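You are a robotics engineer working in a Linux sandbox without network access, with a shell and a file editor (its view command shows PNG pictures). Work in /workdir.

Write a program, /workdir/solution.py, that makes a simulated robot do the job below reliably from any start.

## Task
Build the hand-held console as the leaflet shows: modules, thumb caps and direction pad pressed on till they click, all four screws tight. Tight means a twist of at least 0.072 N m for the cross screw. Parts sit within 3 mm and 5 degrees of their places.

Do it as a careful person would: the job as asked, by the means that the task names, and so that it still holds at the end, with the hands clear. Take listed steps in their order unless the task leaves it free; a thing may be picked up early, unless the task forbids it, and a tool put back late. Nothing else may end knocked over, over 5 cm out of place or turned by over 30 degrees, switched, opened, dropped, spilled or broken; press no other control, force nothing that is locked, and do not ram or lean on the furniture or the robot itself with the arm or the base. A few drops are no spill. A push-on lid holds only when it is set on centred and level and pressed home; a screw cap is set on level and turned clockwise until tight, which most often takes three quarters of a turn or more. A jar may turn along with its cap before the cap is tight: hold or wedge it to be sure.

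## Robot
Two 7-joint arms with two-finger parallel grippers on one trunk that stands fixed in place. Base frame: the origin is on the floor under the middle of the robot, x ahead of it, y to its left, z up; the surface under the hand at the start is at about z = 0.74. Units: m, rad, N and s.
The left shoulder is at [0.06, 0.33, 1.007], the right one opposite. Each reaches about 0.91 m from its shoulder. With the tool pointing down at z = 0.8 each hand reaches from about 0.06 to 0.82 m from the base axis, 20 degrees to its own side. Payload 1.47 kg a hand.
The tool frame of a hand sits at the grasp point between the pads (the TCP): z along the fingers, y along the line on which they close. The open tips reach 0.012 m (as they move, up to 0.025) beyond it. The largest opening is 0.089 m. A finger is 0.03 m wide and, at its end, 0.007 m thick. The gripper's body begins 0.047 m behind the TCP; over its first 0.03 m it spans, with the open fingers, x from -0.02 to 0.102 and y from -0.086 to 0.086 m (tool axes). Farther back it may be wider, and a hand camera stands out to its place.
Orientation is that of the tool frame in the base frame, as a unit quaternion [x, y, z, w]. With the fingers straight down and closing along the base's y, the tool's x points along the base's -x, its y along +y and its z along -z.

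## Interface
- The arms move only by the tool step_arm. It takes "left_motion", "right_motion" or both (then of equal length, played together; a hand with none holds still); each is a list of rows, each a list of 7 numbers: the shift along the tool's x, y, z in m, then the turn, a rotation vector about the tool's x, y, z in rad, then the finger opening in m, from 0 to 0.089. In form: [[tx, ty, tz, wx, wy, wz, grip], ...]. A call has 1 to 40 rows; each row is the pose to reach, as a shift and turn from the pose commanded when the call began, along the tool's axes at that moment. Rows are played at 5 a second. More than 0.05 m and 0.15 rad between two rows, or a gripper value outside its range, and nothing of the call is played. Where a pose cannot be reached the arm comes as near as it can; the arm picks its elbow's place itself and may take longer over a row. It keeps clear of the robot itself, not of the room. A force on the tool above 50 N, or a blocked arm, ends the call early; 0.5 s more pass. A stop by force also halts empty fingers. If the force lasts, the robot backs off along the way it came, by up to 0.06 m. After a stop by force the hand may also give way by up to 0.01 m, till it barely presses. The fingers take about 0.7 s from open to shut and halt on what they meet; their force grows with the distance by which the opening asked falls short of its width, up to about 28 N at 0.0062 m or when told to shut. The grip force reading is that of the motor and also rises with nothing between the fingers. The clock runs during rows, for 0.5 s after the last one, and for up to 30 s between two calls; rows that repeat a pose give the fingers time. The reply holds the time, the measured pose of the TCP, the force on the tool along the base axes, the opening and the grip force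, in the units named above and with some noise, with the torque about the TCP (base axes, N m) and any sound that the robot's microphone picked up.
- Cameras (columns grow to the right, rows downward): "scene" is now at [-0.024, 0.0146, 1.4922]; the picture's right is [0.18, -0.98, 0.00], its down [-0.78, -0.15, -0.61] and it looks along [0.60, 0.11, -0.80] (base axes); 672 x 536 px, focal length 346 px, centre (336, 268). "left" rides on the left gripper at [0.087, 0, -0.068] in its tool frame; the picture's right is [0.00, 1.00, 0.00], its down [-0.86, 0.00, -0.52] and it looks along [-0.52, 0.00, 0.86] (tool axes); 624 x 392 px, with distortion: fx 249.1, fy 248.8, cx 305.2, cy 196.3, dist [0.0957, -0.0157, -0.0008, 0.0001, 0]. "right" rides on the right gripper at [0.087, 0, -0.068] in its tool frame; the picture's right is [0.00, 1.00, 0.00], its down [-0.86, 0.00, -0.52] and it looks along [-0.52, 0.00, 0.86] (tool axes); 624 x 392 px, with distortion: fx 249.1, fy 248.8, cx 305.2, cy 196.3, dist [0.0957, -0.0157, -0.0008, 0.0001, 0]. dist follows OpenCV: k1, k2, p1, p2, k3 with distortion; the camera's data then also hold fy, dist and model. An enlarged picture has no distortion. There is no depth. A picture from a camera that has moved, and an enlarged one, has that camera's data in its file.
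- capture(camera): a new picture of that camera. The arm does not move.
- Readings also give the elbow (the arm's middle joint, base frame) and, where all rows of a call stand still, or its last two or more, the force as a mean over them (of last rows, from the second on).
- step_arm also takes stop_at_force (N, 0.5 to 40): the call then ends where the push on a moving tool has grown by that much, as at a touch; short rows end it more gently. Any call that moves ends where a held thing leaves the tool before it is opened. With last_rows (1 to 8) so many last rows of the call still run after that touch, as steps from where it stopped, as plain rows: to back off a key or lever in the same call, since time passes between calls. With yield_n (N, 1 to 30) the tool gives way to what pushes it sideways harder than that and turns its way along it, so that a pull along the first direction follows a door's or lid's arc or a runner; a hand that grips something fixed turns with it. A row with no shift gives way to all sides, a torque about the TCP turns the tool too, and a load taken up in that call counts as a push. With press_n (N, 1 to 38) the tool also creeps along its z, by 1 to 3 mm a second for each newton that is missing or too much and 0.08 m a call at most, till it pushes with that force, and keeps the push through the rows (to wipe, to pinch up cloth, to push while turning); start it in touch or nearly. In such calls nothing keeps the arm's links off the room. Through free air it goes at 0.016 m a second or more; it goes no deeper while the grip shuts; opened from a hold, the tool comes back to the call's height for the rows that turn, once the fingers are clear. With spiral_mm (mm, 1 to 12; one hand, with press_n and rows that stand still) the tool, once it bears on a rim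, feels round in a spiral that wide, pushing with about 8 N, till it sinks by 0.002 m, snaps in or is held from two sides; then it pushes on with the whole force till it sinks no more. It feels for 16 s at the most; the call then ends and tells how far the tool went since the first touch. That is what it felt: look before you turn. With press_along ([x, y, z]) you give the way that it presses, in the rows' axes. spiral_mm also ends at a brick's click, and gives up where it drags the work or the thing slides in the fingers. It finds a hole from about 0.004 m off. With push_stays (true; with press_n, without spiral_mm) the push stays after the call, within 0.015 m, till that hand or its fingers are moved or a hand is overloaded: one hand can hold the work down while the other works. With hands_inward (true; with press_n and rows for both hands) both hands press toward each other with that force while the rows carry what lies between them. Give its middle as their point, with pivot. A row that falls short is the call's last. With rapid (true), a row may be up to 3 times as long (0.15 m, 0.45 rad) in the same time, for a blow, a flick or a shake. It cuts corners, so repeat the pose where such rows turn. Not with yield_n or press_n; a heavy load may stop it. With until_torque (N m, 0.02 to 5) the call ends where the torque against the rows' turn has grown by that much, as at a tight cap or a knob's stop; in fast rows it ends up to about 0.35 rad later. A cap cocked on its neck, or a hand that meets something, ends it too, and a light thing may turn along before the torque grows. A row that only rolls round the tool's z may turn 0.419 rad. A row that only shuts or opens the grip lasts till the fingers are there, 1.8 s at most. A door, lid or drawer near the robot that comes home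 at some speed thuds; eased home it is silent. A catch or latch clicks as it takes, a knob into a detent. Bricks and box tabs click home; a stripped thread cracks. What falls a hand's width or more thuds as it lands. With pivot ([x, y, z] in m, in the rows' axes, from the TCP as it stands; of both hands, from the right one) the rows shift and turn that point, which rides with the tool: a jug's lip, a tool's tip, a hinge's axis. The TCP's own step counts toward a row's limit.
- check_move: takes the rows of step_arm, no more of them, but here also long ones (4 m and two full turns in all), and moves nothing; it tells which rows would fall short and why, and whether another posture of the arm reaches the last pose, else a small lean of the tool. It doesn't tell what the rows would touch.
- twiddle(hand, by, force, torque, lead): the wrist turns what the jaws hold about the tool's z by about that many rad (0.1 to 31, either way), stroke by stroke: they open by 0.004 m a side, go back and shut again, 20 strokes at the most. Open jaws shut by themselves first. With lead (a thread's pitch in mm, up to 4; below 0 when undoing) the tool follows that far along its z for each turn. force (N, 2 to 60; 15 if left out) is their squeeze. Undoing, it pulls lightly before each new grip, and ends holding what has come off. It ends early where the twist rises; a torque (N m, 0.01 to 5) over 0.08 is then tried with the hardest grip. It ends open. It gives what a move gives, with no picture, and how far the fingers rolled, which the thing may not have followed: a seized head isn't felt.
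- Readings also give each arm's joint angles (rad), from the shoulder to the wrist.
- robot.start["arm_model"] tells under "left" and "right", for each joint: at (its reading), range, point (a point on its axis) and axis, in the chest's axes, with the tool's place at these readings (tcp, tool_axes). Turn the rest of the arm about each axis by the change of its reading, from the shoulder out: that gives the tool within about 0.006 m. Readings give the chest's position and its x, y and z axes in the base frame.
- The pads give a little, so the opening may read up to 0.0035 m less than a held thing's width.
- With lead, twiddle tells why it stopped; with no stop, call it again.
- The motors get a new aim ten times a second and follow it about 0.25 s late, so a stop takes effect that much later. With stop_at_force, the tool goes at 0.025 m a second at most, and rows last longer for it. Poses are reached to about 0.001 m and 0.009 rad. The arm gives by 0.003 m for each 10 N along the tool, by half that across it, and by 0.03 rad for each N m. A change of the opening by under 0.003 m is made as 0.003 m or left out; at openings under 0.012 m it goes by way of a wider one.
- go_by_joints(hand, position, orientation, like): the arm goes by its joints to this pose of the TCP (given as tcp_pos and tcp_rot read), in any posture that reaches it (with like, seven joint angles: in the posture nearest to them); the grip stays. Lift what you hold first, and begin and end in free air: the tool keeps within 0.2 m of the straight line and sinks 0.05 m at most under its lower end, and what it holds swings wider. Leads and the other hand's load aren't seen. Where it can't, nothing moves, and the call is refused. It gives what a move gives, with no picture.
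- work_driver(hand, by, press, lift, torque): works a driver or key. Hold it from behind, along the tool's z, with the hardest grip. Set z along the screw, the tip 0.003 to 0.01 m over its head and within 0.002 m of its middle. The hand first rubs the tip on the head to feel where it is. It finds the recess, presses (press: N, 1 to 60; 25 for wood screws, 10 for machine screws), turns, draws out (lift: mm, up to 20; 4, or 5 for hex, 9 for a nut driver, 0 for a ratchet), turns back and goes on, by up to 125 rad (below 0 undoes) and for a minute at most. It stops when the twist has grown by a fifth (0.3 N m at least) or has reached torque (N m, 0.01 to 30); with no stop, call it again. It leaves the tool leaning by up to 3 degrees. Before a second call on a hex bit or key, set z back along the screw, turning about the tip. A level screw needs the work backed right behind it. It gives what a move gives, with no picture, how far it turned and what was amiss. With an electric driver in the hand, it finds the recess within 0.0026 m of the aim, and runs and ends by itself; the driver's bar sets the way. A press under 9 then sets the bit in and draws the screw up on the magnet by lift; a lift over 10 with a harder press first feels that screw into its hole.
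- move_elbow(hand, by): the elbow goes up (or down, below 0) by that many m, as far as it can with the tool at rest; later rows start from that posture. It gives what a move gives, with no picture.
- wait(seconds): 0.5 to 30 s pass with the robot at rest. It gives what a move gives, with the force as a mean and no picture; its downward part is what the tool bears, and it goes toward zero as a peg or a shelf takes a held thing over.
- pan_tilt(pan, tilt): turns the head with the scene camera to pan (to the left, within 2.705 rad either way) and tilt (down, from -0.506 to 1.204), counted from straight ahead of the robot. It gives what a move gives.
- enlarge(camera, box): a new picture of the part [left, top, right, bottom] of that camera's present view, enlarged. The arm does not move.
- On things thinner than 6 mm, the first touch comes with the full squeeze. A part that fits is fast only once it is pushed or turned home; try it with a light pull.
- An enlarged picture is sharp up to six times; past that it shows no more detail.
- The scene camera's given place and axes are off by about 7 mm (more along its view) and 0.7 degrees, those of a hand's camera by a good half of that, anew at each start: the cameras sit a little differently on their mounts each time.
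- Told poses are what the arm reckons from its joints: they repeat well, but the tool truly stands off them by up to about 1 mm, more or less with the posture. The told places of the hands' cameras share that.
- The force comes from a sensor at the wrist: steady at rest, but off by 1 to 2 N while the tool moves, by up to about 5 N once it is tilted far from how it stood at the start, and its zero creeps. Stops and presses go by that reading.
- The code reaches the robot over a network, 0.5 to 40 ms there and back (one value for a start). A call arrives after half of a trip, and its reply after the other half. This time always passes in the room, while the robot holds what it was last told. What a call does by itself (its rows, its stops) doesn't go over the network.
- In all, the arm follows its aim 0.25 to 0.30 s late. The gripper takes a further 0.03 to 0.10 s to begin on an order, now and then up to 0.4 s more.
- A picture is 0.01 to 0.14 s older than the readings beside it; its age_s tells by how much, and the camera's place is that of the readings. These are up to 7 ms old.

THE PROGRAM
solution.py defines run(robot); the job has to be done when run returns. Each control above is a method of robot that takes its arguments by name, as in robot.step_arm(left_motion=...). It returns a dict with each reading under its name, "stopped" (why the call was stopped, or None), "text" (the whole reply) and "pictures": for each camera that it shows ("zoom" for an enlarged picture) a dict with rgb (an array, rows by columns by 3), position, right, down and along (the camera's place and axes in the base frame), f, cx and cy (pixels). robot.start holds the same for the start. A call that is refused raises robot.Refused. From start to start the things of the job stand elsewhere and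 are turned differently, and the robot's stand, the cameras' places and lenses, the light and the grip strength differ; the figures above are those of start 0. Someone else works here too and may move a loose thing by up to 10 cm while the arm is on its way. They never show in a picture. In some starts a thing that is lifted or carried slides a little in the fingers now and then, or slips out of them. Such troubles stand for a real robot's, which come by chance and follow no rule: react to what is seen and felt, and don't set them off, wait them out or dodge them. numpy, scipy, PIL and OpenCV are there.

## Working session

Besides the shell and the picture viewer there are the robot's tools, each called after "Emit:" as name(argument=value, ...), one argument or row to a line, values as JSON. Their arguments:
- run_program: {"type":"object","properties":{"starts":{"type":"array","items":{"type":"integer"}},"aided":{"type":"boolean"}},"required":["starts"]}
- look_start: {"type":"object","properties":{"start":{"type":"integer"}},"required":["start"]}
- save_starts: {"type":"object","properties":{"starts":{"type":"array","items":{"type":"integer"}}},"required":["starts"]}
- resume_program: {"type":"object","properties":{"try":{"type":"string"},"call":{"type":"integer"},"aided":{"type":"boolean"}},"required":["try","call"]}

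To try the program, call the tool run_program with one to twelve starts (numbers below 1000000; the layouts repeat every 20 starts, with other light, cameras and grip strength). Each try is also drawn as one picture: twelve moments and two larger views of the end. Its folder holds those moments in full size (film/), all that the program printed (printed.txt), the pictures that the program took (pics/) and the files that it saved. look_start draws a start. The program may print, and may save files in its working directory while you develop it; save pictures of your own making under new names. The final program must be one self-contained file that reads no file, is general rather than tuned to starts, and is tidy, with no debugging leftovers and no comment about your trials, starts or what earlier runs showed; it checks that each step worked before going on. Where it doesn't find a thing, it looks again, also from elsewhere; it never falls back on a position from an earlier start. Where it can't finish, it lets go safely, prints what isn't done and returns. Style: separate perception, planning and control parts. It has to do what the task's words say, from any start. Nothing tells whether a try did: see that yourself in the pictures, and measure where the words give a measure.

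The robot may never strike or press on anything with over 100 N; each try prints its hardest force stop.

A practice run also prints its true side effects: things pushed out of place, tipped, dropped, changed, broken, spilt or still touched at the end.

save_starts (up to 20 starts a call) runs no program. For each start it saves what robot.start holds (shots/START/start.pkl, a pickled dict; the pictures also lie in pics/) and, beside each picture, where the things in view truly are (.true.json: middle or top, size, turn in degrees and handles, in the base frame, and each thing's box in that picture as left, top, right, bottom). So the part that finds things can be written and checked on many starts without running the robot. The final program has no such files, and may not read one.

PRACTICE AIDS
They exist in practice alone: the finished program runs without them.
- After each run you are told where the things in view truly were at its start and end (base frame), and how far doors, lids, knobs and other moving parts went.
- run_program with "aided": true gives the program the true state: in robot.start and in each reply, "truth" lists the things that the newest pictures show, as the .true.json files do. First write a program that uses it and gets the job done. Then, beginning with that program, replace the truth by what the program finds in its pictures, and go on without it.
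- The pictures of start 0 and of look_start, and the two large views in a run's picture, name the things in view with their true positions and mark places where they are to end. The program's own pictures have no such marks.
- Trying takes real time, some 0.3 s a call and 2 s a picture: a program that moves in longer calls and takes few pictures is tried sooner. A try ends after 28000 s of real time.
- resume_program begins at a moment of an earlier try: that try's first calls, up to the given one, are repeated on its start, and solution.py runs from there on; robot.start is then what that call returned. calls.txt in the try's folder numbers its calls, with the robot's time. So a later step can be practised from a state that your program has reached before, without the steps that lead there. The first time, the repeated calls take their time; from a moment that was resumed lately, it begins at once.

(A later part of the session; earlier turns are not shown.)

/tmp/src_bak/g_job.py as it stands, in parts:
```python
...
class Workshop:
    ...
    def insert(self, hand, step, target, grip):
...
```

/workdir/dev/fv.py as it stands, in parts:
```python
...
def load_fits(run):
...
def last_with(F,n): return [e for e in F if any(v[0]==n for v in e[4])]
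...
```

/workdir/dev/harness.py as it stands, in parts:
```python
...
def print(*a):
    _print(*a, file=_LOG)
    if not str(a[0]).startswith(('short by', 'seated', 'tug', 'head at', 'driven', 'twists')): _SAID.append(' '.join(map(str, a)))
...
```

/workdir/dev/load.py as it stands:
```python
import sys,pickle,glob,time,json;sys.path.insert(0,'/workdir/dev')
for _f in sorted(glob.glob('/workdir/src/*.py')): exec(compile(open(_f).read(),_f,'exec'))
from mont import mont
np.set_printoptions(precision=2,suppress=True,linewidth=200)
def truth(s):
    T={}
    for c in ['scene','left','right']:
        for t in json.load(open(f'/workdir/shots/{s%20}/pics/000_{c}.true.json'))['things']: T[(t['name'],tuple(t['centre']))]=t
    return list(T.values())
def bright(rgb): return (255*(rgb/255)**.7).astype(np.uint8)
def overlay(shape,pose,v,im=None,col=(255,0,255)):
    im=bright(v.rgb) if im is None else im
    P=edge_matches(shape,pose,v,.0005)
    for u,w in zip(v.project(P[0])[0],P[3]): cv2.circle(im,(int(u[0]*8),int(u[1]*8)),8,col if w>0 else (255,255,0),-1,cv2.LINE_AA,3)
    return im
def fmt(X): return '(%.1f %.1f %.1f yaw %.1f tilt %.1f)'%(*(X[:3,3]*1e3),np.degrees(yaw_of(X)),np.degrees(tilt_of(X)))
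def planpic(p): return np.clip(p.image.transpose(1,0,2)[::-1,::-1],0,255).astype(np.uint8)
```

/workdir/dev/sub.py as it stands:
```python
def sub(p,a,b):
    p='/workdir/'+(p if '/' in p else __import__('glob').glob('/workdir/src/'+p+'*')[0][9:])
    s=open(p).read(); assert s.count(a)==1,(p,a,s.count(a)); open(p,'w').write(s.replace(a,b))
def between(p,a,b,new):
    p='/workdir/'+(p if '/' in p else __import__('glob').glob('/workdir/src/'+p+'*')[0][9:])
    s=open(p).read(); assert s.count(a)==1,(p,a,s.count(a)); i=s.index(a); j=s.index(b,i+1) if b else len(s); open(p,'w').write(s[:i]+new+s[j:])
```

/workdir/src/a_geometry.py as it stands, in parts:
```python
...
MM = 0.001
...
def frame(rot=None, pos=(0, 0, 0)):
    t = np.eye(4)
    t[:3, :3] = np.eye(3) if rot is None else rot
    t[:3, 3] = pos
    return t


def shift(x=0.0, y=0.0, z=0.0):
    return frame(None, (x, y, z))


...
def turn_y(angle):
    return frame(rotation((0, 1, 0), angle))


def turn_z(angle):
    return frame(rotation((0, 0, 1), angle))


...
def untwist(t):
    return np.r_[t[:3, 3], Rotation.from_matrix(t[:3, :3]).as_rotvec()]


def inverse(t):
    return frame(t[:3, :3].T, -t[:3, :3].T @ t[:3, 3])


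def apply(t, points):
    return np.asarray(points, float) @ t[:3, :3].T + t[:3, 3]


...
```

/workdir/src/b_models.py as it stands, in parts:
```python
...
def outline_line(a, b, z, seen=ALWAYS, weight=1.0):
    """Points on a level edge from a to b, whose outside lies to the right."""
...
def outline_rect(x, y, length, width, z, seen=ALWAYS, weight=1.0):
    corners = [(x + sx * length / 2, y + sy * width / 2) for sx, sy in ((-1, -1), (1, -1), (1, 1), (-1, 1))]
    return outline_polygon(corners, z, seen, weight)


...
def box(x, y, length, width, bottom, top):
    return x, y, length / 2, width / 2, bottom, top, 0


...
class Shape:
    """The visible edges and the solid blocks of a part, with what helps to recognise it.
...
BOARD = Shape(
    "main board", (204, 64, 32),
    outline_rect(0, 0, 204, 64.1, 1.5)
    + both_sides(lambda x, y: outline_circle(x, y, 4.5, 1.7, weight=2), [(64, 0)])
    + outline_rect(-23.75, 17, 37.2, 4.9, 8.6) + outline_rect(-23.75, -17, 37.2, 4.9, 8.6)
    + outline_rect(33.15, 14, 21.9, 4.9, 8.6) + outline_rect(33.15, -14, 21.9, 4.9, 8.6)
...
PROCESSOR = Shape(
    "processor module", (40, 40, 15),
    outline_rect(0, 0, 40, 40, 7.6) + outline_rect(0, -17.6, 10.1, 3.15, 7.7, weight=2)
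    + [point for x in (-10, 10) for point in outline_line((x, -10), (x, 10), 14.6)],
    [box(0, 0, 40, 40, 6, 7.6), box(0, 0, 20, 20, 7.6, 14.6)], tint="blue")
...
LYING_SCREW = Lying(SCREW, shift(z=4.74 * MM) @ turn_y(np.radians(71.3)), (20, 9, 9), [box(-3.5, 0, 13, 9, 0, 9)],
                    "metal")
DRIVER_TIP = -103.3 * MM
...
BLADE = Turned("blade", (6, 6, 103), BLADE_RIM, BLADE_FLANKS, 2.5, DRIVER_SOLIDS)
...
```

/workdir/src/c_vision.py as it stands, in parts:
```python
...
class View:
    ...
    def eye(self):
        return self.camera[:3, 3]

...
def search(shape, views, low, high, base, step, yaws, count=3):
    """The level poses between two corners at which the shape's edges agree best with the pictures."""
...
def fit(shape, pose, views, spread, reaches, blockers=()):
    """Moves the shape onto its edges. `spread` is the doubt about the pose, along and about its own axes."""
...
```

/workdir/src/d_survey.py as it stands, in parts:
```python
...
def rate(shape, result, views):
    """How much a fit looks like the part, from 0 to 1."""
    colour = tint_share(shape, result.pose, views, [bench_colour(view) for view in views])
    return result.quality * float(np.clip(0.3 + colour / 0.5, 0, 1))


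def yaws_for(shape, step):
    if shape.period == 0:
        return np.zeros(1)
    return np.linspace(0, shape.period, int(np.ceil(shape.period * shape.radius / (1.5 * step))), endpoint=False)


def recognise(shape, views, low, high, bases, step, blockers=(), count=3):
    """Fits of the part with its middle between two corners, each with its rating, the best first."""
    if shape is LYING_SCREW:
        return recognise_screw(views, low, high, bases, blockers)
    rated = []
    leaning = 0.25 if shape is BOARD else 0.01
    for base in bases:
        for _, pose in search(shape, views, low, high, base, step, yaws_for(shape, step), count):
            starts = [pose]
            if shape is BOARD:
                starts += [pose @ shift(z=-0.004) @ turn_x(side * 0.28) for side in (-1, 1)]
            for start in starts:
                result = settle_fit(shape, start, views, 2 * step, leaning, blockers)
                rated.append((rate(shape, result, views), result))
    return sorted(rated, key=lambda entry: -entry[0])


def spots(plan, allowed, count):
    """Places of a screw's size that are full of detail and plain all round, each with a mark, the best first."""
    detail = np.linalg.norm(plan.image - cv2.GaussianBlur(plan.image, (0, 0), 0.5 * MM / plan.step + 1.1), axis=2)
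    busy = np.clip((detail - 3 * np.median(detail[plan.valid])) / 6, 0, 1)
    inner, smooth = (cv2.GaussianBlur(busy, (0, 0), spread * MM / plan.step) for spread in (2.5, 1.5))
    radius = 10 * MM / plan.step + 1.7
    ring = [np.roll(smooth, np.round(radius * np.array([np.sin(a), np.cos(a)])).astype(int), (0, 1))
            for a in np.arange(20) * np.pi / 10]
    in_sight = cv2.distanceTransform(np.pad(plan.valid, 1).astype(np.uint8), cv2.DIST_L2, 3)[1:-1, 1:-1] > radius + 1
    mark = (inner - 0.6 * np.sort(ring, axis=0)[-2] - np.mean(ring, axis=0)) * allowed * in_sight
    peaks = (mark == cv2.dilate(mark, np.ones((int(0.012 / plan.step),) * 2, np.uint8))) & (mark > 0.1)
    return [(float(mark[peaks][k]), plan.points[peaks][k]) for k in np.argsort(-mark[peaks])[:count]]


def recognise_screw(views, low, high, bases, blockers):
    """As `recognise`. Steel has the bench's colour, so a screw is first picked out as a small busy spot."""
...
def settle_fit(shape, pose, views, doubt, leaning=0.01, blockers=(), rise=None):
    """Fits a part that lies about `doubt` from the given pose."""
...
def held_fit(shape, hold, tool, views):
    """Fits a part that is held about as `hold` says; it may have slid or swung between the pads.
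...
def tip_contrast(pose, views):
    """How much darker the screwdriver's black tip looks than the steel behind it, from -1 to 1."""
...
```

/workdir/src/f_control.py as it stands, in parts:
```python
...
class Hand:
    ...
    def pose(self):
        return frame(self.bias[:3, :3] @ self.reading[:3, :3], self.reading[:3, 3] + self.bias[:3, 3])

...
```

```bash
cd /workdir; ./ln 049_start4 196 206 150; ./ln 049_start4 326 333 150; ./ln 049_start4 1108 1160 175
```

```text
 #172 t212 step l 12x[-0.46 -0.62 16.68 -0.88 -0.49 1.9 40.] sf3.5 p [623.9 122.9 769.2] F [-0.3 -0.3 0.3] M [40. -40. 0.] w40.0 g0 
 #173 t214 step l 5x[0 20.] p [624. 123. 769.2] F [-0.2 -0.3 0.2] M [50. -20. 0.] w28.1 g27 
 #174 t215 step l 3x[0.08 -0.01 -6. 0. 0. 0. 20.] sf8 p [623.4 122.7 775.7] F [0. 0.1 0.2] M [-10. 0. -10.] w28.1 g27 
 #175 t217 step l 4x[0.78 -0.06 -58.64 0. 0. 0. 20.] p [623.5 122.7 833.5] F [0.2 0.1 0.] M [-20. 20. 0.] w28.1 g27 
> offer left speaker (57.5 -31.0 3.0 yaw 90.0) [162s]
 #176 t218 go_b l [1.03 0.15 -0.01 2.27 -0. 0.72 0.02] p [297.1 -58.8 834.7] F [0.2 0.4 0.1] M [-60. 30. 0.] w28.1 g27 
 held_fit speaker [177] (297.7 -57.5 806.3 yaw -57.7 tilt 0.5) q0.90 s53 moved [-0.45 -0. 0.12 5.58 -2.62 0.]
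 track back shell [178, 179] (395.9 -104.5 740.4 yaw -147.8 tilt 0.3) q0.90 s119 moved [-0.67 -0.09 1.05 -4.43 -1.79 -1.23]
 #180 t220 step l 3x[61.15 -0.66 0.08 -8.8 -0.08 1.51 20.] p [330.5 -110.2 834.3] F [0.3 0. 0.4] M [0. 40. 0.] w28.1 g27 
 #181 t221 step l 6x[-0.11 -0.59 53.22 4.61 -0.6 1.5 20.] sf5 p [330.4 -110.1 812.4] F [0.5 0.5 0.3] M [-70. 80. -10.] w20.2 g0 STOP3
setback: the speaker slipped out of the fingers
 settle_fit battery [290, 294] (363.4 -260.5 740.7 yaw 138.0 tilt 0.3) q1.00 s202 moved [-0.12 0.03 0.08 0.66 3.85 -1.19]
 settle_fit battery [294] (363.4 -260.7 740.9 yaw 138.0 tilt 0.1) q1.00 s108 moved [-0.13 0.18 0.19 2.45 -0.47 0.14]
 #295 t350 step l 2x[-0.74 0.49 0.47 0.52 2.63 2.06 72.] p [362.3 -261.4 783.1] F [0.4 0.1 0.4] M [-10. 50. -10.] w72.4 g0 
 #296 t353 step l 12x[-0.13 0.51 17.96 6.39 -5.7 -6.88 72.] sf3.5 p [361.7 -260.6 764.4] F [0.5 0. 0.5] M [0. 60. -10.] w72.4 g0 
 #297 t355 step l 5x[0 52.] p [361.7 -260.6 765.] F [0.3 0.2 0.7] M [-20. 40. -10.] w60.1 g28 
 #298 t356 step l 4x[-0.04 -0.01 -6. 0. 0. 0. 52.] sf8 p [361.7 -260.4 770.8] F [0.5 0.1 -0.5] M [0. 80. -10.] w60.1 g27 
 #299 t358 step l 4x[-0.43 -0.09 -59.61 0. 0. 0. 52.] p [361.6 -260.6 828.1] F [0.1 0.2 0.2] M [-30. 0. -20.] w51.5 g0 STOP4
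setback: the battery slipped out of the fingers
 #1020 t1177 step l 1x[-0.32 -0.22 0.49 0.99 1.68 4.5 60.] p [479. 202.5 1042.8] F [0.5 0.2 0.3] M [30. 30. -70.] w60.1 g0 
 blade_fit [1021, 1022] q0.79 c0.00 tip moved [3.25 -0.54 0.]
 #1023 t1179 step l 5x[5.14 1.24 39.88 -0.86 1.94 -9.04 60.] p [480. 175.4 1013.1] F [0.4 0.2 0.2] M [10. 30. -50.] w60.1 g0 
 blade_fit [1024, 1025, 1026] q0.75 c0.06 tip moved [-4.19 0.22 -0.]
 #1027 t1182 step l 12x[-4.56 -0.49 59.61 -1.34 -1.05 -0.56 60.] sf4 p [479.3 126.9 978.6] F [0.1 0.2 0.4] M [40. 0. -10.] w60.1 g0 
 #1028 t1184 step l 2x[0 0.] p [479.5 127. 978.6] F [-0.9 0. 0.5] M [30. 10. 0.] w33.5 g28 
 #1029 t1185 step r 2x[0 53.4] p [480. 74.3 953.3] F [1.1 0.8 0.7] M [-200. 140. 100.] w53.3 g0 
 #1030 t1187 step r 9x[0. 0. -80. 0. 0. 0. 53.4] p [479.1 27.1 1017.7] F [0.9 0.8 0.8] M [-210. 120. 80.] w53.3 g0 
 #1031 t1189 go_b r [-0.19 -0.89 -0.01 2.68 0.3 1.19 -0.52] p [339.6 -326.3 1010.4] F [0.6 1.1 0.4] M [-200. 110. -20.] w53.3 g0 
 #1032 t1192 go_b r [-1.19 -0.34 0.01 2.28 -0. 1.2 0.02] p [201. -678.4 1001.] F [0.4 1.4 -0.1] M [-260. 60. 0.] w53.3 g0 
> feel_plate left screw [847s]
> hover left screw [847s]
 #1033 t1193 go_b l [0.38 0.07 0.02 1.96 0.5 1.19 0.57] p [465.6 56.2 980.8] F [0.1 -0.2 -0.6] M [60. 0. -10.] w33.5 g29 
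 #1034 t1195 go_b l [0.69 0.17 0.03 1.79 -0. 1.19 0.] p [452.5 -14.1 983.9] F [-0.1 -0.2 -0.5] M [40. -10. -10.] w33.5 g28 
 track front shell [1035, 1036] (397.3 -105.7 755.2 yaw -147.1 tilt 0.3) q0.86 s164 moved [-0.3 1.48 0.56 2.06 -3.91 12.14]
 blade_fit [1037] q0.93 c0.09 tip moved [-0.46 -0.47 -0.02]
 #1038 t1196 step l 1x[1.53 0.59 -0.48 2.02 3.92 1.54 0.] p [452.9 -16.6 984.] F [0. -0.1 -0.5] M [10. -10. 0.] w33.5 g28 
 #1039 t1197 step l 2x[-0.44 -0.98 11.75 -4.55 -2.16 1.55 0.] sf5 p [454.1 -14.9 972.3] F [0. -0.4 -0.4] M [60. 0. 0.] w33.5 g28 
 track front shell [1040, 1041] (397.6 -105.6 755.4 yaw -147.0 tilt 0.2) q0.85 s153 moved [-0.3 0.04 0.19 3.48 -2.51 1.11]
 blade_fit [1042] q0.93 c0.09 tip moved [0.01 -0.17 0.]
 #1043 t1198 step l 2x[0.13 0.86 2.37 7.62 -1.04 2.01 0.] p [453.3 -15.8 969.8] F [0.2 -0.2 -0.7] M [30. 10. 0.] w33.5 g28 
 #1044 t1199 step l 2x[0 0.] p [453.4 -15.8 970.1] F [0.1 -0.1 -0.8] M [20. 10. 0.] w33.5 g28 
 #1045 t1204 step l 34x[-0.01 0.1 20. 0. 0. 0. 0.] sf2 p [452.6 -16. 960.1] F [-0.2 -0.3 0.5] M [40. -40. 10.] w33.5 g28 STOP20
 #1046 t1205 step l 6x[0.01 -0.09 -17. 0. 0. 0. 0.] p [453.2 -15.5 977.5] F [-0.2 -0.4 -1.] M [70. -30. -10.] w33.5 g28 
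> hover left screw [859s]
 #1047 t1206 step l 1x[0. -0.03 -5.47 0. 0. 0. 0.] p [453. -15.3 982.3] F [-0.4 -0.5 -0.9] M [80. -70. -10.] w33.5 g28 
 #1048 t1207 step l 1x[4.47 -14.13 -5.69 -5.02 -0.63 -33.25 0.] p [465.6 -8.8 987.6] F [0. -0.2 -0.2] M [30. -10. 0.] w33.5 g28 
 track front shell [1049, 1050] (397.7 -105.9 755.6 yaw -146.9 tilt 0.3) q0.83 s168 moved [0.09 0.31 0.27 1.86 -5.69 2.44]
 blade_fit [1051] q0.93 c0.11 tip moved [0.34 0.13 0.01]
 #1052 t1208 step l 1x[-1.2 -0.05 4.68 0.61 4.01 4.12 0.] p [464.1 -7.2 983.7] F [0.2 0.2 -0.4] M [-20. 50. -10.] w33.5 g28 
 #1053 t1209 step l 1x[0.91 0.22 7.69 0.97 -6.76 -0.33 0.] sf5 p [465.4 -8.5 975.8] F [0.2 0. -0.2] M [0. 10. 0.] w33.5 g28 
 track front shell [1054, 1055] (397.8 -106.1 755.6 yaw -146.8 tilt 0.4) q0.86 s163 moved [0.05 0.18 -0.07 3.7 -6.6 1.48]
 blade_fit [1056] q0.75 c0.18 tip moved [8.06 -0.05 0.21]
 #1057 t1210 step l 2x[-8.68 -0.52 1.96 0.5 -4.02 -1.62 0.] p [459.1 -2.5 974.] F [-0.1 -0.3 -0.8] M [40. -30. -10.] w33.5 g28 
 #1058 t1211 step l 2x[0.01 0.05 0.19 -1.75 7.43 -1.6 0.] p [458.9 -2.6 973.5] F [0.1 -0.1 -0.4] M [20. 0. 0.] w33.5 g27 
 #1059 t1212 step l 2x[0 0.] p [459. -2.5 973.5] F [0. -0.1 -0.4] M [20. -10. 0.] w33.5 g28 
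 #1060 t1218 step l 25x[-0.05 0.02 14.92 0. 0. 0. 0.] sf2 p [458.9 -2.5 960.1] F [-0.1 -0.3 0.2] M [50. -30. 0.] w33.5 g29 STOP25
head at 0.0
 #1061 t1219 step l 3x[0.02 -0.01 -6. 0. 0. 0. 0.] p [458.7 -2.3 966.2] F [0. -0.5 -0.4] M [90. 0. -20.] w33.5 g28 
 #1062 t1222 step l 11x[0. 0. -0. 0. 0. -2353.19 0.] {'rapid': True} p [466. -14.2 966.4] F [0.2 -0.1 -0.5] M [30. 0. -10.] w33.5 g28 
 #1063 t1233 step l 38x[0. 0. -0. 0. 0. 4712.39 0.] {pn7, ut0.06} p [473.2 -5.3 960.1] F [-0.8 2.6 7.7] M [580. 130. -20.] w33.5 g27 
 #1064 t1237 step l 18x[0. 0. -8.7 0. 0. -4712.39 0.] {'rapid': True} p [464.6 -15. 964.4] F [-1.4 -0.3 -1.] M [-10. 90. 0.] w33.5 g28 
 #1065 t1247 step l 38x[0. 0. -0. 0. 0. 4712.39 0.] {pn7, ut0.06} p [472.7 -5.6 917.2] F [0. 0.1 0.7] M [40. -30. 0.] w33.5 g28 
 #1066 t1251 step l 18x[0. 0. -8.7 0. 0. -4712.39 0.] {'rapid': True} p [464.7 -15.7 924.7] F [-0.3 0.3 -0.8] M [130. 130. -10.] w33.5 g28 
 #1067 t1264 step l 38x[0. 0. -0. 0. 0. 4712.39 0.] {pn7, ut0.06} p [472.9 -8. 917.2] F [-0.5 0.1 6.3] M [150. 80. 0.] w33.5 g28 
 #1068 t1268 step l 18x[0. 0. -8.7 0. 0. -4712.39 0.] {'rapid': True} p [465.7 -15.4 920.8] F [0.1 -0.3 -0.5] M [50. 10. -10.] w33.5 g28 
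 #1069 t1280 step l 38x[0. 0. -0. 0. 0. 4712.39 0.] {pn7, ut0.06} p [473.8 -7.1 917.1] F [-0.3 0.8 5.9] M [140. 180. 0.] w33.5 g28 
 #1070 t1284 step l 18x[0. 0. -8.7 0. 0. -4712.39 0.] {'rapid': True} p [464.4 -15. 921.7] F [-0.5 0.2 -0.5] M [-20. -70. 0.] w33.1 g28 
 #1071 t1294 step l 38x[0. 0. -0. 0. 0. 4712.39 0.] {pn7, ut0.06} p [473.8 -7.5 916.9] F [-0.3 0.5 6.] M [170. 90. -10.] w33.1 g28 
driven False -43.2 [7.8 0.13 177.29]
 #1072 t1296 step l 5x[0. 0. -3. 0. 0. -100. 0.] {} p [473.4 -5.6 917.2] F [-0.3 -0.2 2.7] M [-50. -70. -10.] w33.1 g28 
 #1073 t1298 step l 9x[0.01 -0.17 -25. 0. 0. 0. 0.] p [472.8 -5.3 940.7] F [0.4 -0.2 -1.1] M [50. 50. -10.] w33.1 g28 
setback: the screw is not driven home
```

```bash
cd /workdir; cat > /tmp/b.py <<'E'
import sys; sys.argv=['x']; exec(open('/workdir/dev/fv.py').read())
F,views=load_fits('049_start4')
for n in (1051,1056):
    e=[e for e in last_with(F,n) if e[0]=='blade'][-1]; V=views(e); pose=e[3]
    pivot=shift(z=.07); doubt=.006
    spread=[doubt,doubt,.3*MM]+[doubt/.17]*2+[1e-4]
    out=[]
    for x in np.arange(-6,6.1,1.5):
        r=fit(BLADE,pose@pivot@turn_y(-x*MM/.17)@inverse(pivot),V,spread,np.array([1.5,1,.6,.4])*MM)
        t=apply(inverse(pose)@r.pose,(0,0,DRIVER_TIP))*1e3
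        out.append('%.1f:q%.2f c%.2f'%(t[0],r.quality,tip_contrast(r.pose,V)))
    print(n,' | '.join(out))
E
python3 /tmp/b.py; python3 dev/fv.py 049_start4 1051 1056; grep -h blade_fit runs/049_start[45]/log.txt | sed 's/.*\] q/q/; s/tip moved//' | tr -s ' ' | paste - - - - | cut -c1-200
```

```text
1051 -2.8:q0.77 c0.02 | -2.1:q0.77 c0.02 | -2.5:q0.78 c0.02 | 0.3:q0.93 c0.11 | 0.3:q0.93 c0.11 | 0.4:q0.93 c0.11 | 3.1:q0.75 c-0.12 | 3.7:q0.70 c-0.17 | 6.5:q0.61 c-0.16
1056 -0.2:q0.84 c0.10 | -0.1:q0.82 c0.10 | -0.0:q0.82 c0.10 | -0.0:q0.82 c0.10 | 0.1:q0.82 c0.10 | 3.6:q0.82 c-0.30 | 3.7:q0.82 c-0.30 | 4.0:q0.73 c-0.31 | 8.1:q0.75 c0.18
q0.79 c0.00 [ 3.25 -0.54 0. ]	q0.75 c0.06 [-4.19 0.22 -0. ]	q0.93 c0.09 [-0.46 -0.47 -0.02]	q0.93 c0.09 [ 0.01 -0.17 0. ]
q0.93 c0.11 [0.34 0.13 0.01]	q0.75 c0.18 [ 8.06 -0.05 0.21]	q0.92 c0.09 [-2.72 -1.06 0.03]	q0.93 c0.10 [ 0.04 -0.05 -0. ]
q0.93 c0.11 [0.15 0.07 0.01]	q0.93 c0.10 [-0.16 -0.01 -0.01]	q0.96 c0.12 [-3.86 0.72 0.1 ]	q0.97 c0.10 [-0.36 0.04 0.05]
q0.97 c0.12 [ 1.66 -0.06 0.02]	q0.97 c0.12 [-0. 0.02 0.02]	q0.71 c0.07 [-1.82 -0.12 -0.12]	q0.97 c0.09 [ 0.85 0.23 -0.08]
q0.91 c0.13 [ 1.63 -0.1 -0. ]	q0.85 c0.12 [ 0.24 0.04 -0.02]	q0.84 c0.10 [ 0.74 -0.1 0.04]	q0.76 c0.09 [-0.14 0.02 0.01]
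q0.96 c0.11 [-0.25 0.03 0.03]	q0.97 c0.11 [-0.16 0.02 0.04]	q0.91 c0.11 [-1.4 0.62 0.04]	q0.55 c0.07 [-0.04 -0.45 -0.01]
q0.74 c0.06 [0.05 0.33 0.02]	q0.96 c0.08 [-0.67 -0.78 -0.04]	q0.92 c0.10 [-0. 0. 0.]	q0.86 c0.10 [-0.88 0.03 -0.02]
q0.96 c0.09 [-0.11 0.02 0. ]	q0.88 c0.08 [-1.3 0.07 0. ]	q0.87 c0.07 [0.04 0.02 0.01]	q0.83 c0.08 [ 0.24 -0.07 -0. ]
q0.86 c0.09 [ 0.14 0.07 -0. ]	q0.90 c0.07 [-1.31 -0.11 0.01]	q0.92 c0.08 [-0.06 -0.01 0. ]	q0.95 c0.09 [-1.35 0.06 0.03]
q0.96 c0.10 [-0.06 -0.01 0.01]	q0.87 c0.08 [-2.96 0.11 0.02]	q0.87 c0.08 [ 0.12 0.02 -0. ]	q0.91 c0.06 [ 0.96 -0.01 0. ]
q0.91 c0.07 [-0.2 0.03 -0. ]	q0.92 c0.08 [-0.33 -0.19 -0.01]		
```

View /workdir/pics/m.png

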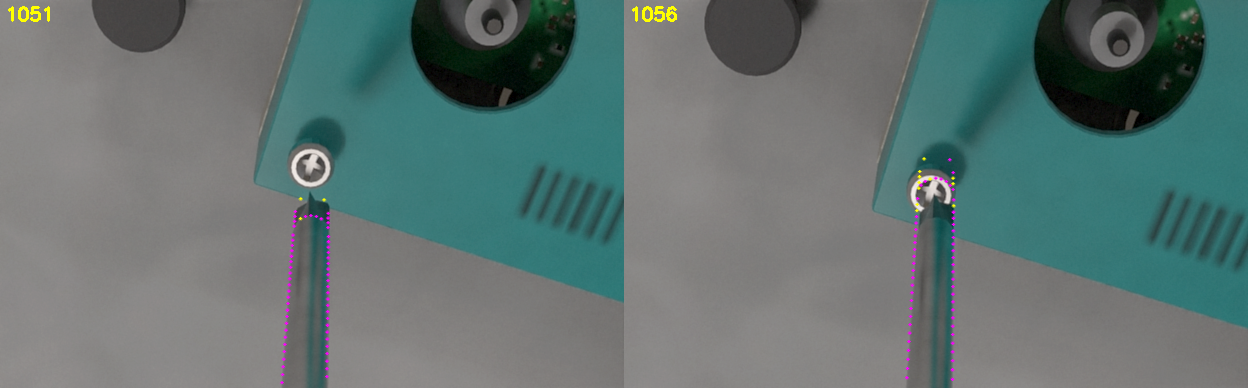

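```bash
cd /workdir; cat > /tmp/b.py <<'E'
import sys; sys.argv=['x']; exec(open('/workdir/dev/fv.py').read())
base=outline_rect(0, 0, 40, 40, 7.6) + outline_rect(0, -17.6, 10.1, 3.15, 7.7, weight=2)
sol=[box(0, 0, 40, 40, 6, 7.6), box(0, 0, 20, 20, 7.6, 14.6)]
fins=[box(0,0,40,40,6,7.6)]+[box(x,0,1.05,20,7.6,14.6) for x in np.linspace(-9.475,9.475,6)]
var={'old':PROCESSOR,'none':Shape('p',(40,40,15),base,sol,tint='blue'),
 'comb':Shape('p',(40,40,15),base+[p for x in np.linspace(-9.475,9.475,6) for d in (-.525,.525) for p in outline_line((x+d,-10),(x+d,10),14.6,weight=.3)],sol,tint='blue')}
for run in ('049_start1','049_start2','049_start4','049_start5'):
    F,views=load_fits(run)
    for e in F:
        if e[1]!='processor module': continue
        V=views(e)
        if e[0]=='held_fit':
            tool=V[0].covers[0][1]
            h=inverse(tool)@e[2]
            # start level in the tool frame
            ax=np.round(h[:3,:3]); h0=frame(ax,h[:3,3])
            s=''
            for k,sh in var.items():
                r=held_fit(sh,h0,tool,V); d=untwist(inverse(h0)@inverse(tool)@r.pose)*1e3
                s+=' | %s q%.2f %s'%(k,r.quality,np.round(d,1)[[0,1,2,3,4]])
            print(run[-1],V[0].n,s)
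        if e[0]=='best_turn':
            s=''
            for k,sh in var.items():
                s+=' | %s '%k+' '.join('%.2f'%settle_fit(sh,e[2]@turn_z(j*np.pi/2),V,.0005).quality for j in range(4))
            print(run[-1],V[0].n,'turns',s)
E
python3 /tmp/b.py | tr -s ' '
```

```text
1 358 turns | old 1.00 0.74 0.77 0.73 | none 0.99 0.76 0.73 0.79 | comb 0.96 0.59 0.77 0.59
1 378 | old q0.85 [-0.1 0. 0.1 3.8 35.3] | none q0.97 [ 0.9 0. 0.1 2.6 -7.8] | comb q0.98 [ 0.6 0.1 0.4 1.8 -3.4]
1 383 | old q0.96 [-0.3 0.1 0.3 10.5 -0.2] | none q0.95 [-0.3 0.1 0.3 9.8 0.2] | comb q0.96 [-0.3 0.1 0.3 10.9 0.5]
1 437 turns | old 0.56 0.41 0.48 0.44 | none 0.57 0.44 0.42 0.48 | comb 0.53 0.34 0.39 0.37
1 485 turns | old 0.42 0.34 0.36 0.25 | none 0.33 0.35 0.33 0.25 | comb 0.41 0.29 0.30 0.23
1 532 turns | old 0.55 0.54 0.62 0.49 | none 0.53 0.64 0.59 0.60 | comb 0.51 0.48 0.55 0.48
1 580 turns | old 0.43 0.26 0.48 0.42 | none 0.39 0.42 0.51 0.50 | comb 0.40 0.32 0.41 0.39
2 399 turns | old 0.99 0.74 0.78 0.73 | none 0.99 0.80 0.74 0.79 | comb 0.99 0.61 0.81 0.62
2 416 | old q0.96 [-0.1 0. 0.1 5. 7.2] | none q0.96 [-0.1 0. 0.1 5.1 7.3] | comb q0.97 [-0.1 0. 0.1 5. 7. ]
2 422 | old q0.99 [ 0. -0. -0. 1.8 4.2] | none q0.99 [-0. 0. 0. 1.9 4.3] | comb q0.99 [-0.1 0. 0.1 2.4 4.8]
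4 558 turns | old 1.00 0.72 0.78 0.71 | none 1.00 0.75 0.73 0.78 | comb 1.00 0.59 0.80 0.60
4 589 | old q0.96 [ 0. -0.4 -0.4 -14.3 42.8] | none q0.81 [-0.9 -0. 0. -9.2 44.4] | comb q0.94 [ 0. -0.5 -0.5 -14.5 42.5]
4 600 turns | old 0.99 0.77 0.78 0.73 | none 1.00 0.82 0.75 0.77 | comb 1.00 0.65 0.81 0.60
4 623 | old q0.96 [ 0. -0. -0. 5.1 1.1] | none q0.95 [ 0. -0. -0. 5. 1.2] | comb q0.96 [ 0.1 -0. -0.1 4.4 0.3]
4 629 | old q0.95 [-0. -0. 0. 4.9 1.2] | none q0.93 [-0. 0. 0. 5.4 1.6] | comb q0.95 [ 0. -0. -0. 4.2 0.4]
5 365 turns | old 0.98 0.78 0.77 0.82 | none 0.99 0.75 0.73 0.81 | comb 0.97 0.61 0.78 0.65
5 383 | old q0.85 [-0. 0. -0. 0.6 7.1] | none q0.83 [-0.1 -0. -0.1 -0.3 8.4] | comb q0.89 [-0. -0. -0.1 0.6 8.5]
5 388 | old q0.92 [-0. -0. -0. 5.2 5.4] | none q0.88 [0.1 0. 0.1 5.2 4.7] | comb q0.92 [0.1 0. 0.1 5.1 4.3]
```

```bash
cd /workdir; n=$(grep -n "> offer.*processor" runs/049_start1/log.txt | head -1 | cut -d: -f1); ./ln 049_start1 $n $((n+36)) 165
```

```text
> offer right processor module (-23.8 4.0 15.8 yaw 0.0) [325s]
 #377 t436 go_b r [0.8 0.02 0.05 2.44 0.01 0.68 -0.8] p [328.8 -22.4 833.9] F [-0.4 0.2 -0.1] M [-20. -60. 0.] w39.8 g18 
 held_fit processor module [378] (327.7 -21.4 806.3 yaw -85.6 tilt 2.0) q0.85 s82 moved [-0.33 -0.13 -0.05 -3.71 33.15 3.03]
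 track main board [379, 380] (325.4 14.2 752.5 yaw -85.2 tilt 0.2) q0.94 s194 moved [0.01 0.06 -0.43 -3.11 1.75 2.06]
 #381 t438 step r 3x[60.3 0.41 0.15 0.72 -33.68 -7.14 32.] p [324.4 37.4 833.8] F [-0.6 0.1 -0.3] M [0. -70. 0.] w39.8 g18 
 #382 t440 step r 4x[1.38 0.42 39.76 -1.58 -6.83 8.42 32.] sf5 p [324.3 37.8 794.3] F [-0.4 0. -0.2] M [0. -50. 10.] w39.8 g18 
 held_fit processor module [383] (323.8 37.2 767.0 yaw -85.0 tilt 2.2) q0.95 s90 moved [0.49 0.02 -0.48 -2.75 -37.34 -5.65]
 settle_fit main board [379, 380, 384, 385] (325.4 14.2 752.7 yaw -85.2 tilt 0.2) q0.86 s278 moved [-0.06 -0.01 0.17 -0.28 -3.04 -0.61]
> lower right processor module (323.7 37.5 781.7 yaw 94.6 tilt 179.4) [333s]
 #386 t441 step r 2x[0 32.] p [324.5 38. 794.7] F [-0.4 0. 0.] M [10. -50. 10.] w39.8 g18 
 #387 t442 step r 2x[-0.34 -0.26 3.53 8.77 36.41 3.65 32.] p [325.2 36.9 790.1] F [-0.4 0.1 -0.4] M [-10. -50. 10.] w39.8 g18 
 #388 t443 step r 2x[0.68 -0.89 -1.08 0.29 0.66 -4.67 32.] p [323.8 38.1 791.5] F [-0.4 0. -0.4] M [0. -70. 0.] w39.8 g18 
 #389 t444 step r 2x[-0.63 0.43 0.31 0.28 0.7 3.8 32.] p [324.2 37.4 791.] F [-0.3 0.1 -0.2] M [0. -50. 0.] w39.8 g18 
 #390 t446 step r 17x[-0.01 0.1 9.81 0. 0. 0. 32.] sf3.0 p [324.3 37.7 788.4] F [-0.5 0.3 0.] M [0. -80. 0.] w39.8 g18 STOP9
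 #391 t447 step r 2x[0 32.] p [324.3 37.6 788.5] F [-0.4 0.3 0.] M [-20. -60. 0.] w39.8 g18 
short by 5.81
 #392 t449 step r 7x[0 32.] {pn10, 'yield_n': 1} p [324.6 38.1 787.4] F [0.4 -1. 9.6] M [60. 0. 90.] w39.8 g18 
 #393 t451 step r 5x[0 32.] {pn8, 'yield_n': 1} p [324.6 38.2 787.4] F [-0.8 -0.2 8.2] M [40. -20. 30.] w39.8 g18 
 #394 t452 step r 5x[0 32.] {pn3, 'yield_n': 1} p [324.3 37.6 787.6] F [0.7 1. 2.9] M [-20. -90. 20.] w39.8 g18 
 #395 t454 step r 5x[0 32.] {pn1, 'yield_n': 1} p [324.4 37.3 787.6] F [-0.3 0. 0.7] M [-30. -80. 0.] w39.8 g18 
 #396 t455 step r 2x[0 47.] p [324.1 37.1 787.4] F [-0.4 0.3 -0.1] M [-30. -60. 0.] w46.8 g0 
 #397 t456 step r 5x[0. 0. -12. 0. 0. 0. 47.] p [324.1 37.2 799.3] F [-0.3 0. -0.1] M [10. -40. 0.] w46.8 g0 
 #398 t458 step r 3x[0.16 -0.55 -31.34 0. 0. 0. 47.] p [324.3 36.4 830.5] F [-0.4 0.2 -0.3] M [-20. -50. 0.] w46.8 g0 
> press_home right processor module (323.4 37.8 760.3 yaw -85.5 tilt 0.6) [348s]
 #399 t459 step r 2x[0 0.] p [324. 36.6 830.3] F [-0.5 0.1 -0.1] M [-10. -70. 0.] w0.0 g22 
 #400 t460 step r 1x[1.16 0.19 -0.96 -17.42 -5.08 0.04 0.] p [324.1 38.2 831.4] F [-0.5 -0.1 -0.2] M [20. -80. 0.] w0.0 g21 
 #401 t461 step r 3x[-0.37 -0.03 25.2 0.69 2.68 0.05 0.] sf5 p [324.5 37.6 806.5] F [-0.6 0. -0.2] M [0. -80. 10.] w0.0 g21 
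 #402 t464 step r 24x[0.04 -0.01 14. 0. 0. 0. 0.] sf3.0 p [324.3 38.1 800.6] F [-0.4 -0.1 0.4] M [10. -60. 10.] w0.0 g21 STOP14
 #403 t466 step r 7x[0 0.] {pn10, 'yield_n': 1} p [325.2 38.2 800.2] F [-0.2 -0.5 10.1] M [100. -40. 10.] w0.0 g20 
 #404 t468 step r 7x[0 0.] {pn18, 'yield_n': 1} p [325.1 36.8 799.] F [-1.9 -3.4 17.8] M [130. -10. 20.] w0.0 g20 
 #405 t470 step r 7x[0 0.] {pn26, 'yield_n': 1} p [325.2 36.3 798.6] F [-0.4 -2.6 26.3] M [260. -70. 20.] w0.0 g20 
 #406 t472 step r 7x[0 0.] {pn34, 'yield_n': 1} p [325.3 35.5 798.] F [-0.3 -3. 32.5] M [350. -20. -150.] w0.0 g20 
 #407 t474 step r 5x[0 0.] {pn25, 'yield_n': 1} p [325.4 35. 797.7] F [0.5 -2. 25.4] M [310. -100. 10.] w0.0 g20 
 #408 t475 step r 5x[0 0.] {pn15, 'yield_n': 1} p [325.2 34.7 797.5] F [1.2 -0.8 15.8] M [240. -110. -20.] w0.0 g20 
 #409 t477 step r 5x[0 0.] {pn8, 'yield_n': 1} p [324.7 33.8 797.6] F [-0.5 -0.8 8.3] M [130. -110. 10.] w0.0 g20 
 #410 t478 step r 5x[0 0.] {pn3, 'yield_n': 1} p [324.1 33.3 797.5] F [-0.1 -0.3 3.8] M [50. -100. -20.] w0.0 g20 
 #411 t480 step r 5x[0 0.] {pn1, 'yield_n': 1} p [322.5 33. 797.6] F [-0.8 -0.7 0.2] M [30. -90. -10.] w0.0 g21 
```

```bash
cd /workdir; cat dev/pr.py; python3 dev/pr.py 049_start1 049_start2 049_start4 049_start5 | cut -c1-260; n=$(grep -n "> offer.*processor" runs/049_start5/log.txt | head -1 | cut -d: -f1); ./ln 049_start5 $((n+9)) $((n+36)) 150
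```

```text
import sys,re,glob
for f in sorted(sum([glob.glob(f'/workdir/runs/{r}*/log.txt') for r in sys.argv[1:]],[])):
    cur=None;out=''
    for l in open(f):
        m=re.match(r'> lower (\w+) (.*) \(',l)
        if m:
            if cur: print(out)
            cur=m[2] if m[2].split()[0] in('amplifier','processor','direction','thumb') else None; out=f.split('/')[-2]+' '+m[2][:4];z0=None;continue
        if not cur: continue
        m=re.search(r'p \[ *([-\d.]+) +([-\d.]+) +([-\d.]+) *\]',l)
        if m: z=float(m[3])
        if l.startswith('short by'): out+=' sb'+l.split()[2]; z0=z
        if l.startswith('> press_home'): out+=' |'
        if 'stop_at_force' in l and '|' in out: z0=z
        m=re.search(r"'press_n': (\d+)",l)
        if m and int(m[1])>=10 and int(m[1]) not in (25,15) or (m and int(m[1])==6): out+=' %s:%.1f'%(m[1],z-z0)
        if 'heard' in l: out+='*'
        if l.startswith(('seated','setback')): print(out+' '+l[:7]);cur=None
049_start1 ampl sb6.47 10:-0.9 | 10:-2.9 18:-8.9* seated 
049_start1 proc sb5.81 10:-1.1 | 10:-0.4 18:-1.6 26:-2.0 34:-2.6 setback
049_start2 ampl sb6.87 10:-2.7 | 10:-0.7 18:-4.3* seated 
049_start2 proc sb5.85 10:-1.5 | 10:-3.9 18:-8.6* seated 
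049_start4 ampl sb6.68 10:-1.1 | 10:-2.0 18:-9.2* seated 
049_start4 proc sb6.39 10:-1.9 | 10:-1.0 18:-5.2* seated 
049_start4 dire sb0.88 10:-0.3 19:-2.3* seated 
049_start4 thum sb2.09 6:-0.3 11:-1.5* seated 
049_start4 thum sb1.58 6:-0.2 11:-1.1* seated 
049_start5 ampl sb5.99 10:-1.3 | 10:-2.4 18:-5.7 26:-9.2* seated 
049_start5 proc sb5.96 10:-1.9 | 10:-0.6 18:-4.3* seated 
049_start5 dire sb3.97 sb0.67 10:-0.6 19:-2.0* seated 
049_start5 thum sb6.18 sb1.78 6:-0.2 11:-1.4* seated 
049_start5 thum sb3.37 6:-1.5* seated 
> lower right processor module (401.6 106.7 781.1 yaw -4.6 tilt 179.4) [348s]
 #391 t461 step r 2x[0 32.] p [401.6 106.9 793.8] F [-0.2 0.2 -0.5] M [-40. -50. 0.] w39.6 g28 
 #392 t462 step r 2x[-0.53 0.8 3.16 1.34 -10.42 -13.68 32.] p [400.6 106.1 790.4] F [-0.2 0.2 -0.5] M [-30. -40. 0.] w39.6 g27 
 #393 t463 step r 2x[0.43 -0.05 -0.24 -2.12 3.67 -1.62 32.] p [401.9 106. 790.5] F [-0.1 0.3 -0.5] M [-50. -40. -10.] w39.6 g28 
 #394 t464 step r 2x[-0.87 -0.04 -0.14 -2.12 3.67 -1.62 32.] p [400.3 105.5 790.7] F [-0.2 0.1 -0.5] M [-10. -40. 0.] w39.6 g28 
 #395 t466 step r 17x[-0.06 -0.1 10.06 0. 0. 0. 32.] sf3.0 p [400.4 105.7 788.] F [0.1 -0.2 -0.1] M [10. -50. -10.] w39.6 g27 STOP8
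 #396 t466 step r 2x[0 32.] p [400.4 105.7 788.1] F [0. -0.1 -0.3] M [-20. -40. 0.] w39.6 g27 
short by 5.96
 #397 t468 step r 7x[0 32.] {pn10, 'yield_n': 1} p [401.2 106.4 786.2] F [-1.4 -1.5 9.6] M [-70. -40. -60.] w39.6 g27 
 #398 t470 step r 5x[0 32.] {pn8, 'yield_n': 1} p [401.2 106.3 786.1] F [-1. -0.9 8.4] M [-40. -70. -40.] w39.6 g27 
 #399 t472 step r 5x[0 32.] {pn3, 'yield_n': 1} p [400.9 105.6 786.] F [0.5 0.9 3.8] M [30. -80. 0.] w39.6 g27 
 #400 t473 step r 5x[0 32.] {pn1, 'yield_n': 1} p [400.1 105.1 786.2] F [0.5 0.7 0.3] M [10. -90. -10.] w39.6 g28 
 #401 t474 step r 2x[0 47.] p [400.1 105.1 786.2] F [-0.3 0.4 -0.4] M [-70. -70. 0.] w46.4 g0 
 #402 t476 step r 5x[-0. 0. -12. 0. 0. 0. 47.] p [400.1 105.1 797.6] F [-0.4 0.2 -0.4] M [-40. -90. -10.] w46.4 g0 
 #403 t477 step r 3x[0.21 0.32 -32.9 0. 0. 0. 47.] p [399.8 104.8 830.5] F [-0.2 0. -0.4] M [-20. -50. -10.] w46.4 g0 
> press_home right processor module (400.6 105.7 758.8 yaw -4.6 tilt 0.3) [364s]
 #404 t478 step r 2x[0 0.] p [399.9 105.2 830.1] F [-0.1 0.3 -0.5] M [-50. -40. -10.] w0.0 g23 
 #405 t479 step r 1x[0.13 -0.02 -1.24 7.56 -8.3 -0.03 0.] p [400.2 105.3 830.9] F [-0.3 0.4 -0.2] M [-70. -80. -10.] w0.0 g22 
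 #406 t481 step r 3x[-0.18 -0.06 26.18 5.86 -0.23 -0.03 0.] sf5 p [399.7 105.3 805.7] F [-0.6 0.2 -0.3] M [-30. -100. -10.] w0.0 g23 
 #407 t485 step r 24x[-0. 0. 14. 0. 0. 0. 0.] sf3.0 p [400.5 105.3 798.3] F [-0.3 0. 0.3] M [-50. -60. -10.] w0.0 g23 STOP17
 #408 t486 step r 7x[0 0.] {pn10, 'yield_n': 1} p [401.2 105.7 797.7] F [0.7 0.9 8.8] M [-50. -110. -30.] w0.0 g22 
 #409 t488 step r 7x[0 0.] {pn18, 'yield_n': 1} p [401.4 106. 794.] F [0.2 0.3 16.3] M [-50. -40. -10.] w0.0 g22 heard: snap 
 #410 t490 step r 5x[0 0.] {pn15, 'yield_n': 1} p [401.4 106. 794.] F [-1.6 -1.1 16.] M [-80. -60. -20.] w0.0 g22 
 #411 t492 step r 5x[0 0.] {pn8, 'yield_n': 1} p [400.6 105.2 794.4] F [0.9 1.3 7.8] M [-20. -120. 0.] w0.0 g22 
 #412 t493 step r 5x[0 0.] {pn3, 'yield_n': 1} p [400.2 104.3 794.5] F [0.2 1. 4.] M [-10. -100. -10.] w0.0 g22 
 #413 t495 step r 5x[0 0.] {pn1, 'yield_n': 1} p [399.5 103.5 794.4] F [-0.2 0.3 0.9] M [0. -60. -10.] w0.0 g23 
 #414 t496 step r 5x[0. 0. -12. 0. 0. 0. 0.] p [400.1 103.4 806.6] F [-0.5 0.2 -0.4] M [-30. -90. -10.] w0.0 g22 
 #415 t497 step r 2x[-0.2 0.05 -24.85 0. 0. 0. 0.] p [399.6 103.8 831.5] F [-0.2 0.3 -0.3] M [-50. -60. -20.] w0.0 g22 
```

```bash
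cd /workdir; cat dev/sub.py; cat > /tmp/e.py <<'E'
import sys; sys.path.insert(0,'dev')
from sub import *
sub('b_','''    + [point for x in (-10, 10) for point in outline_line((x, -10), (x, 10), 14.6)],''',
'''    + [point for fin in np.linspace(-9.475, 9.475, 6) for x in (fin - 0.525, fin + 0.525)
       for point in outline_line((x, -10), (x, 10), 14.6, weight=0.3)],''')

# recognition at any height and lean
between('d_','def recognise(shape','def spots(','''def recognise(shape, views, low, high, bases, step, leaning=None):
    """Fits of the part with its middle between two corners, each with its rating, the best first."""
    if shape is LYING_SCREW:
        rated = [entry for base in bases for entry in recognise_screw(views, low, high, base)]
    else:
        leaning = leaning or usual_lean(shape)
        tilts = [np.eye(4)]
        if leaning == ASKEW:
            tilts += [shift(z=-0.004) @ turn(side * 0.28) for turn in (turn_x, turn_y)[:1 if shape is BOARD else 2]
                      for side in (-1, 1)]
        fits = [settle_fit(shape, pose @ tilt, views, 2 * step, leaning) for base in bases for tilt in tilts
                for _, pose in search(shape, views, low, high, base, step, yaws_for(shape, step))]
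        rated = [(rate(shape, result, views), result) for result in fits]
    return sorted(rated, key=lambda entry: -entry[0])


''')
E
grep -n "def between" -A8 dev/sub.py
```

```text
def sub(p,a,b):
    p='/workdir/'+(p if '/' in p else __import__('glob').glob('/workdir/src/'+p+'*')[0][9:])
    s=open(p).read(); assert s.count(a)==1,(p,a,s.count(a)); open(p,'w').write(s.replace(a,b))
def between(p,a,b,new):
    p='/workdir/'+(p if '/' in p else __import__('glob').glob('/workdir/src/'+p+'*')[0][9:])
    s=open(p).read(); assert s.count(a)==1,(p,a,s.count(a)); i=s.index(a); j=s.index(b,i+1) if b else len(s); open(p,'w').write(s[:i]+new+s[j:])
4:def between(p,a,b,new):
5-    p='/workdir/'+(p if '/' in p else __import__('glob').glob('/workdir/src/'+p+'*')[0][9:])
6-    s=open(p).read(); assert s.count(a)==1,(p,a,s.count(a)); i=s.index(a); j=s.index(b,i+1) if b else len(s); open(p,'w').write(s[:i]+new+s[j:])
```

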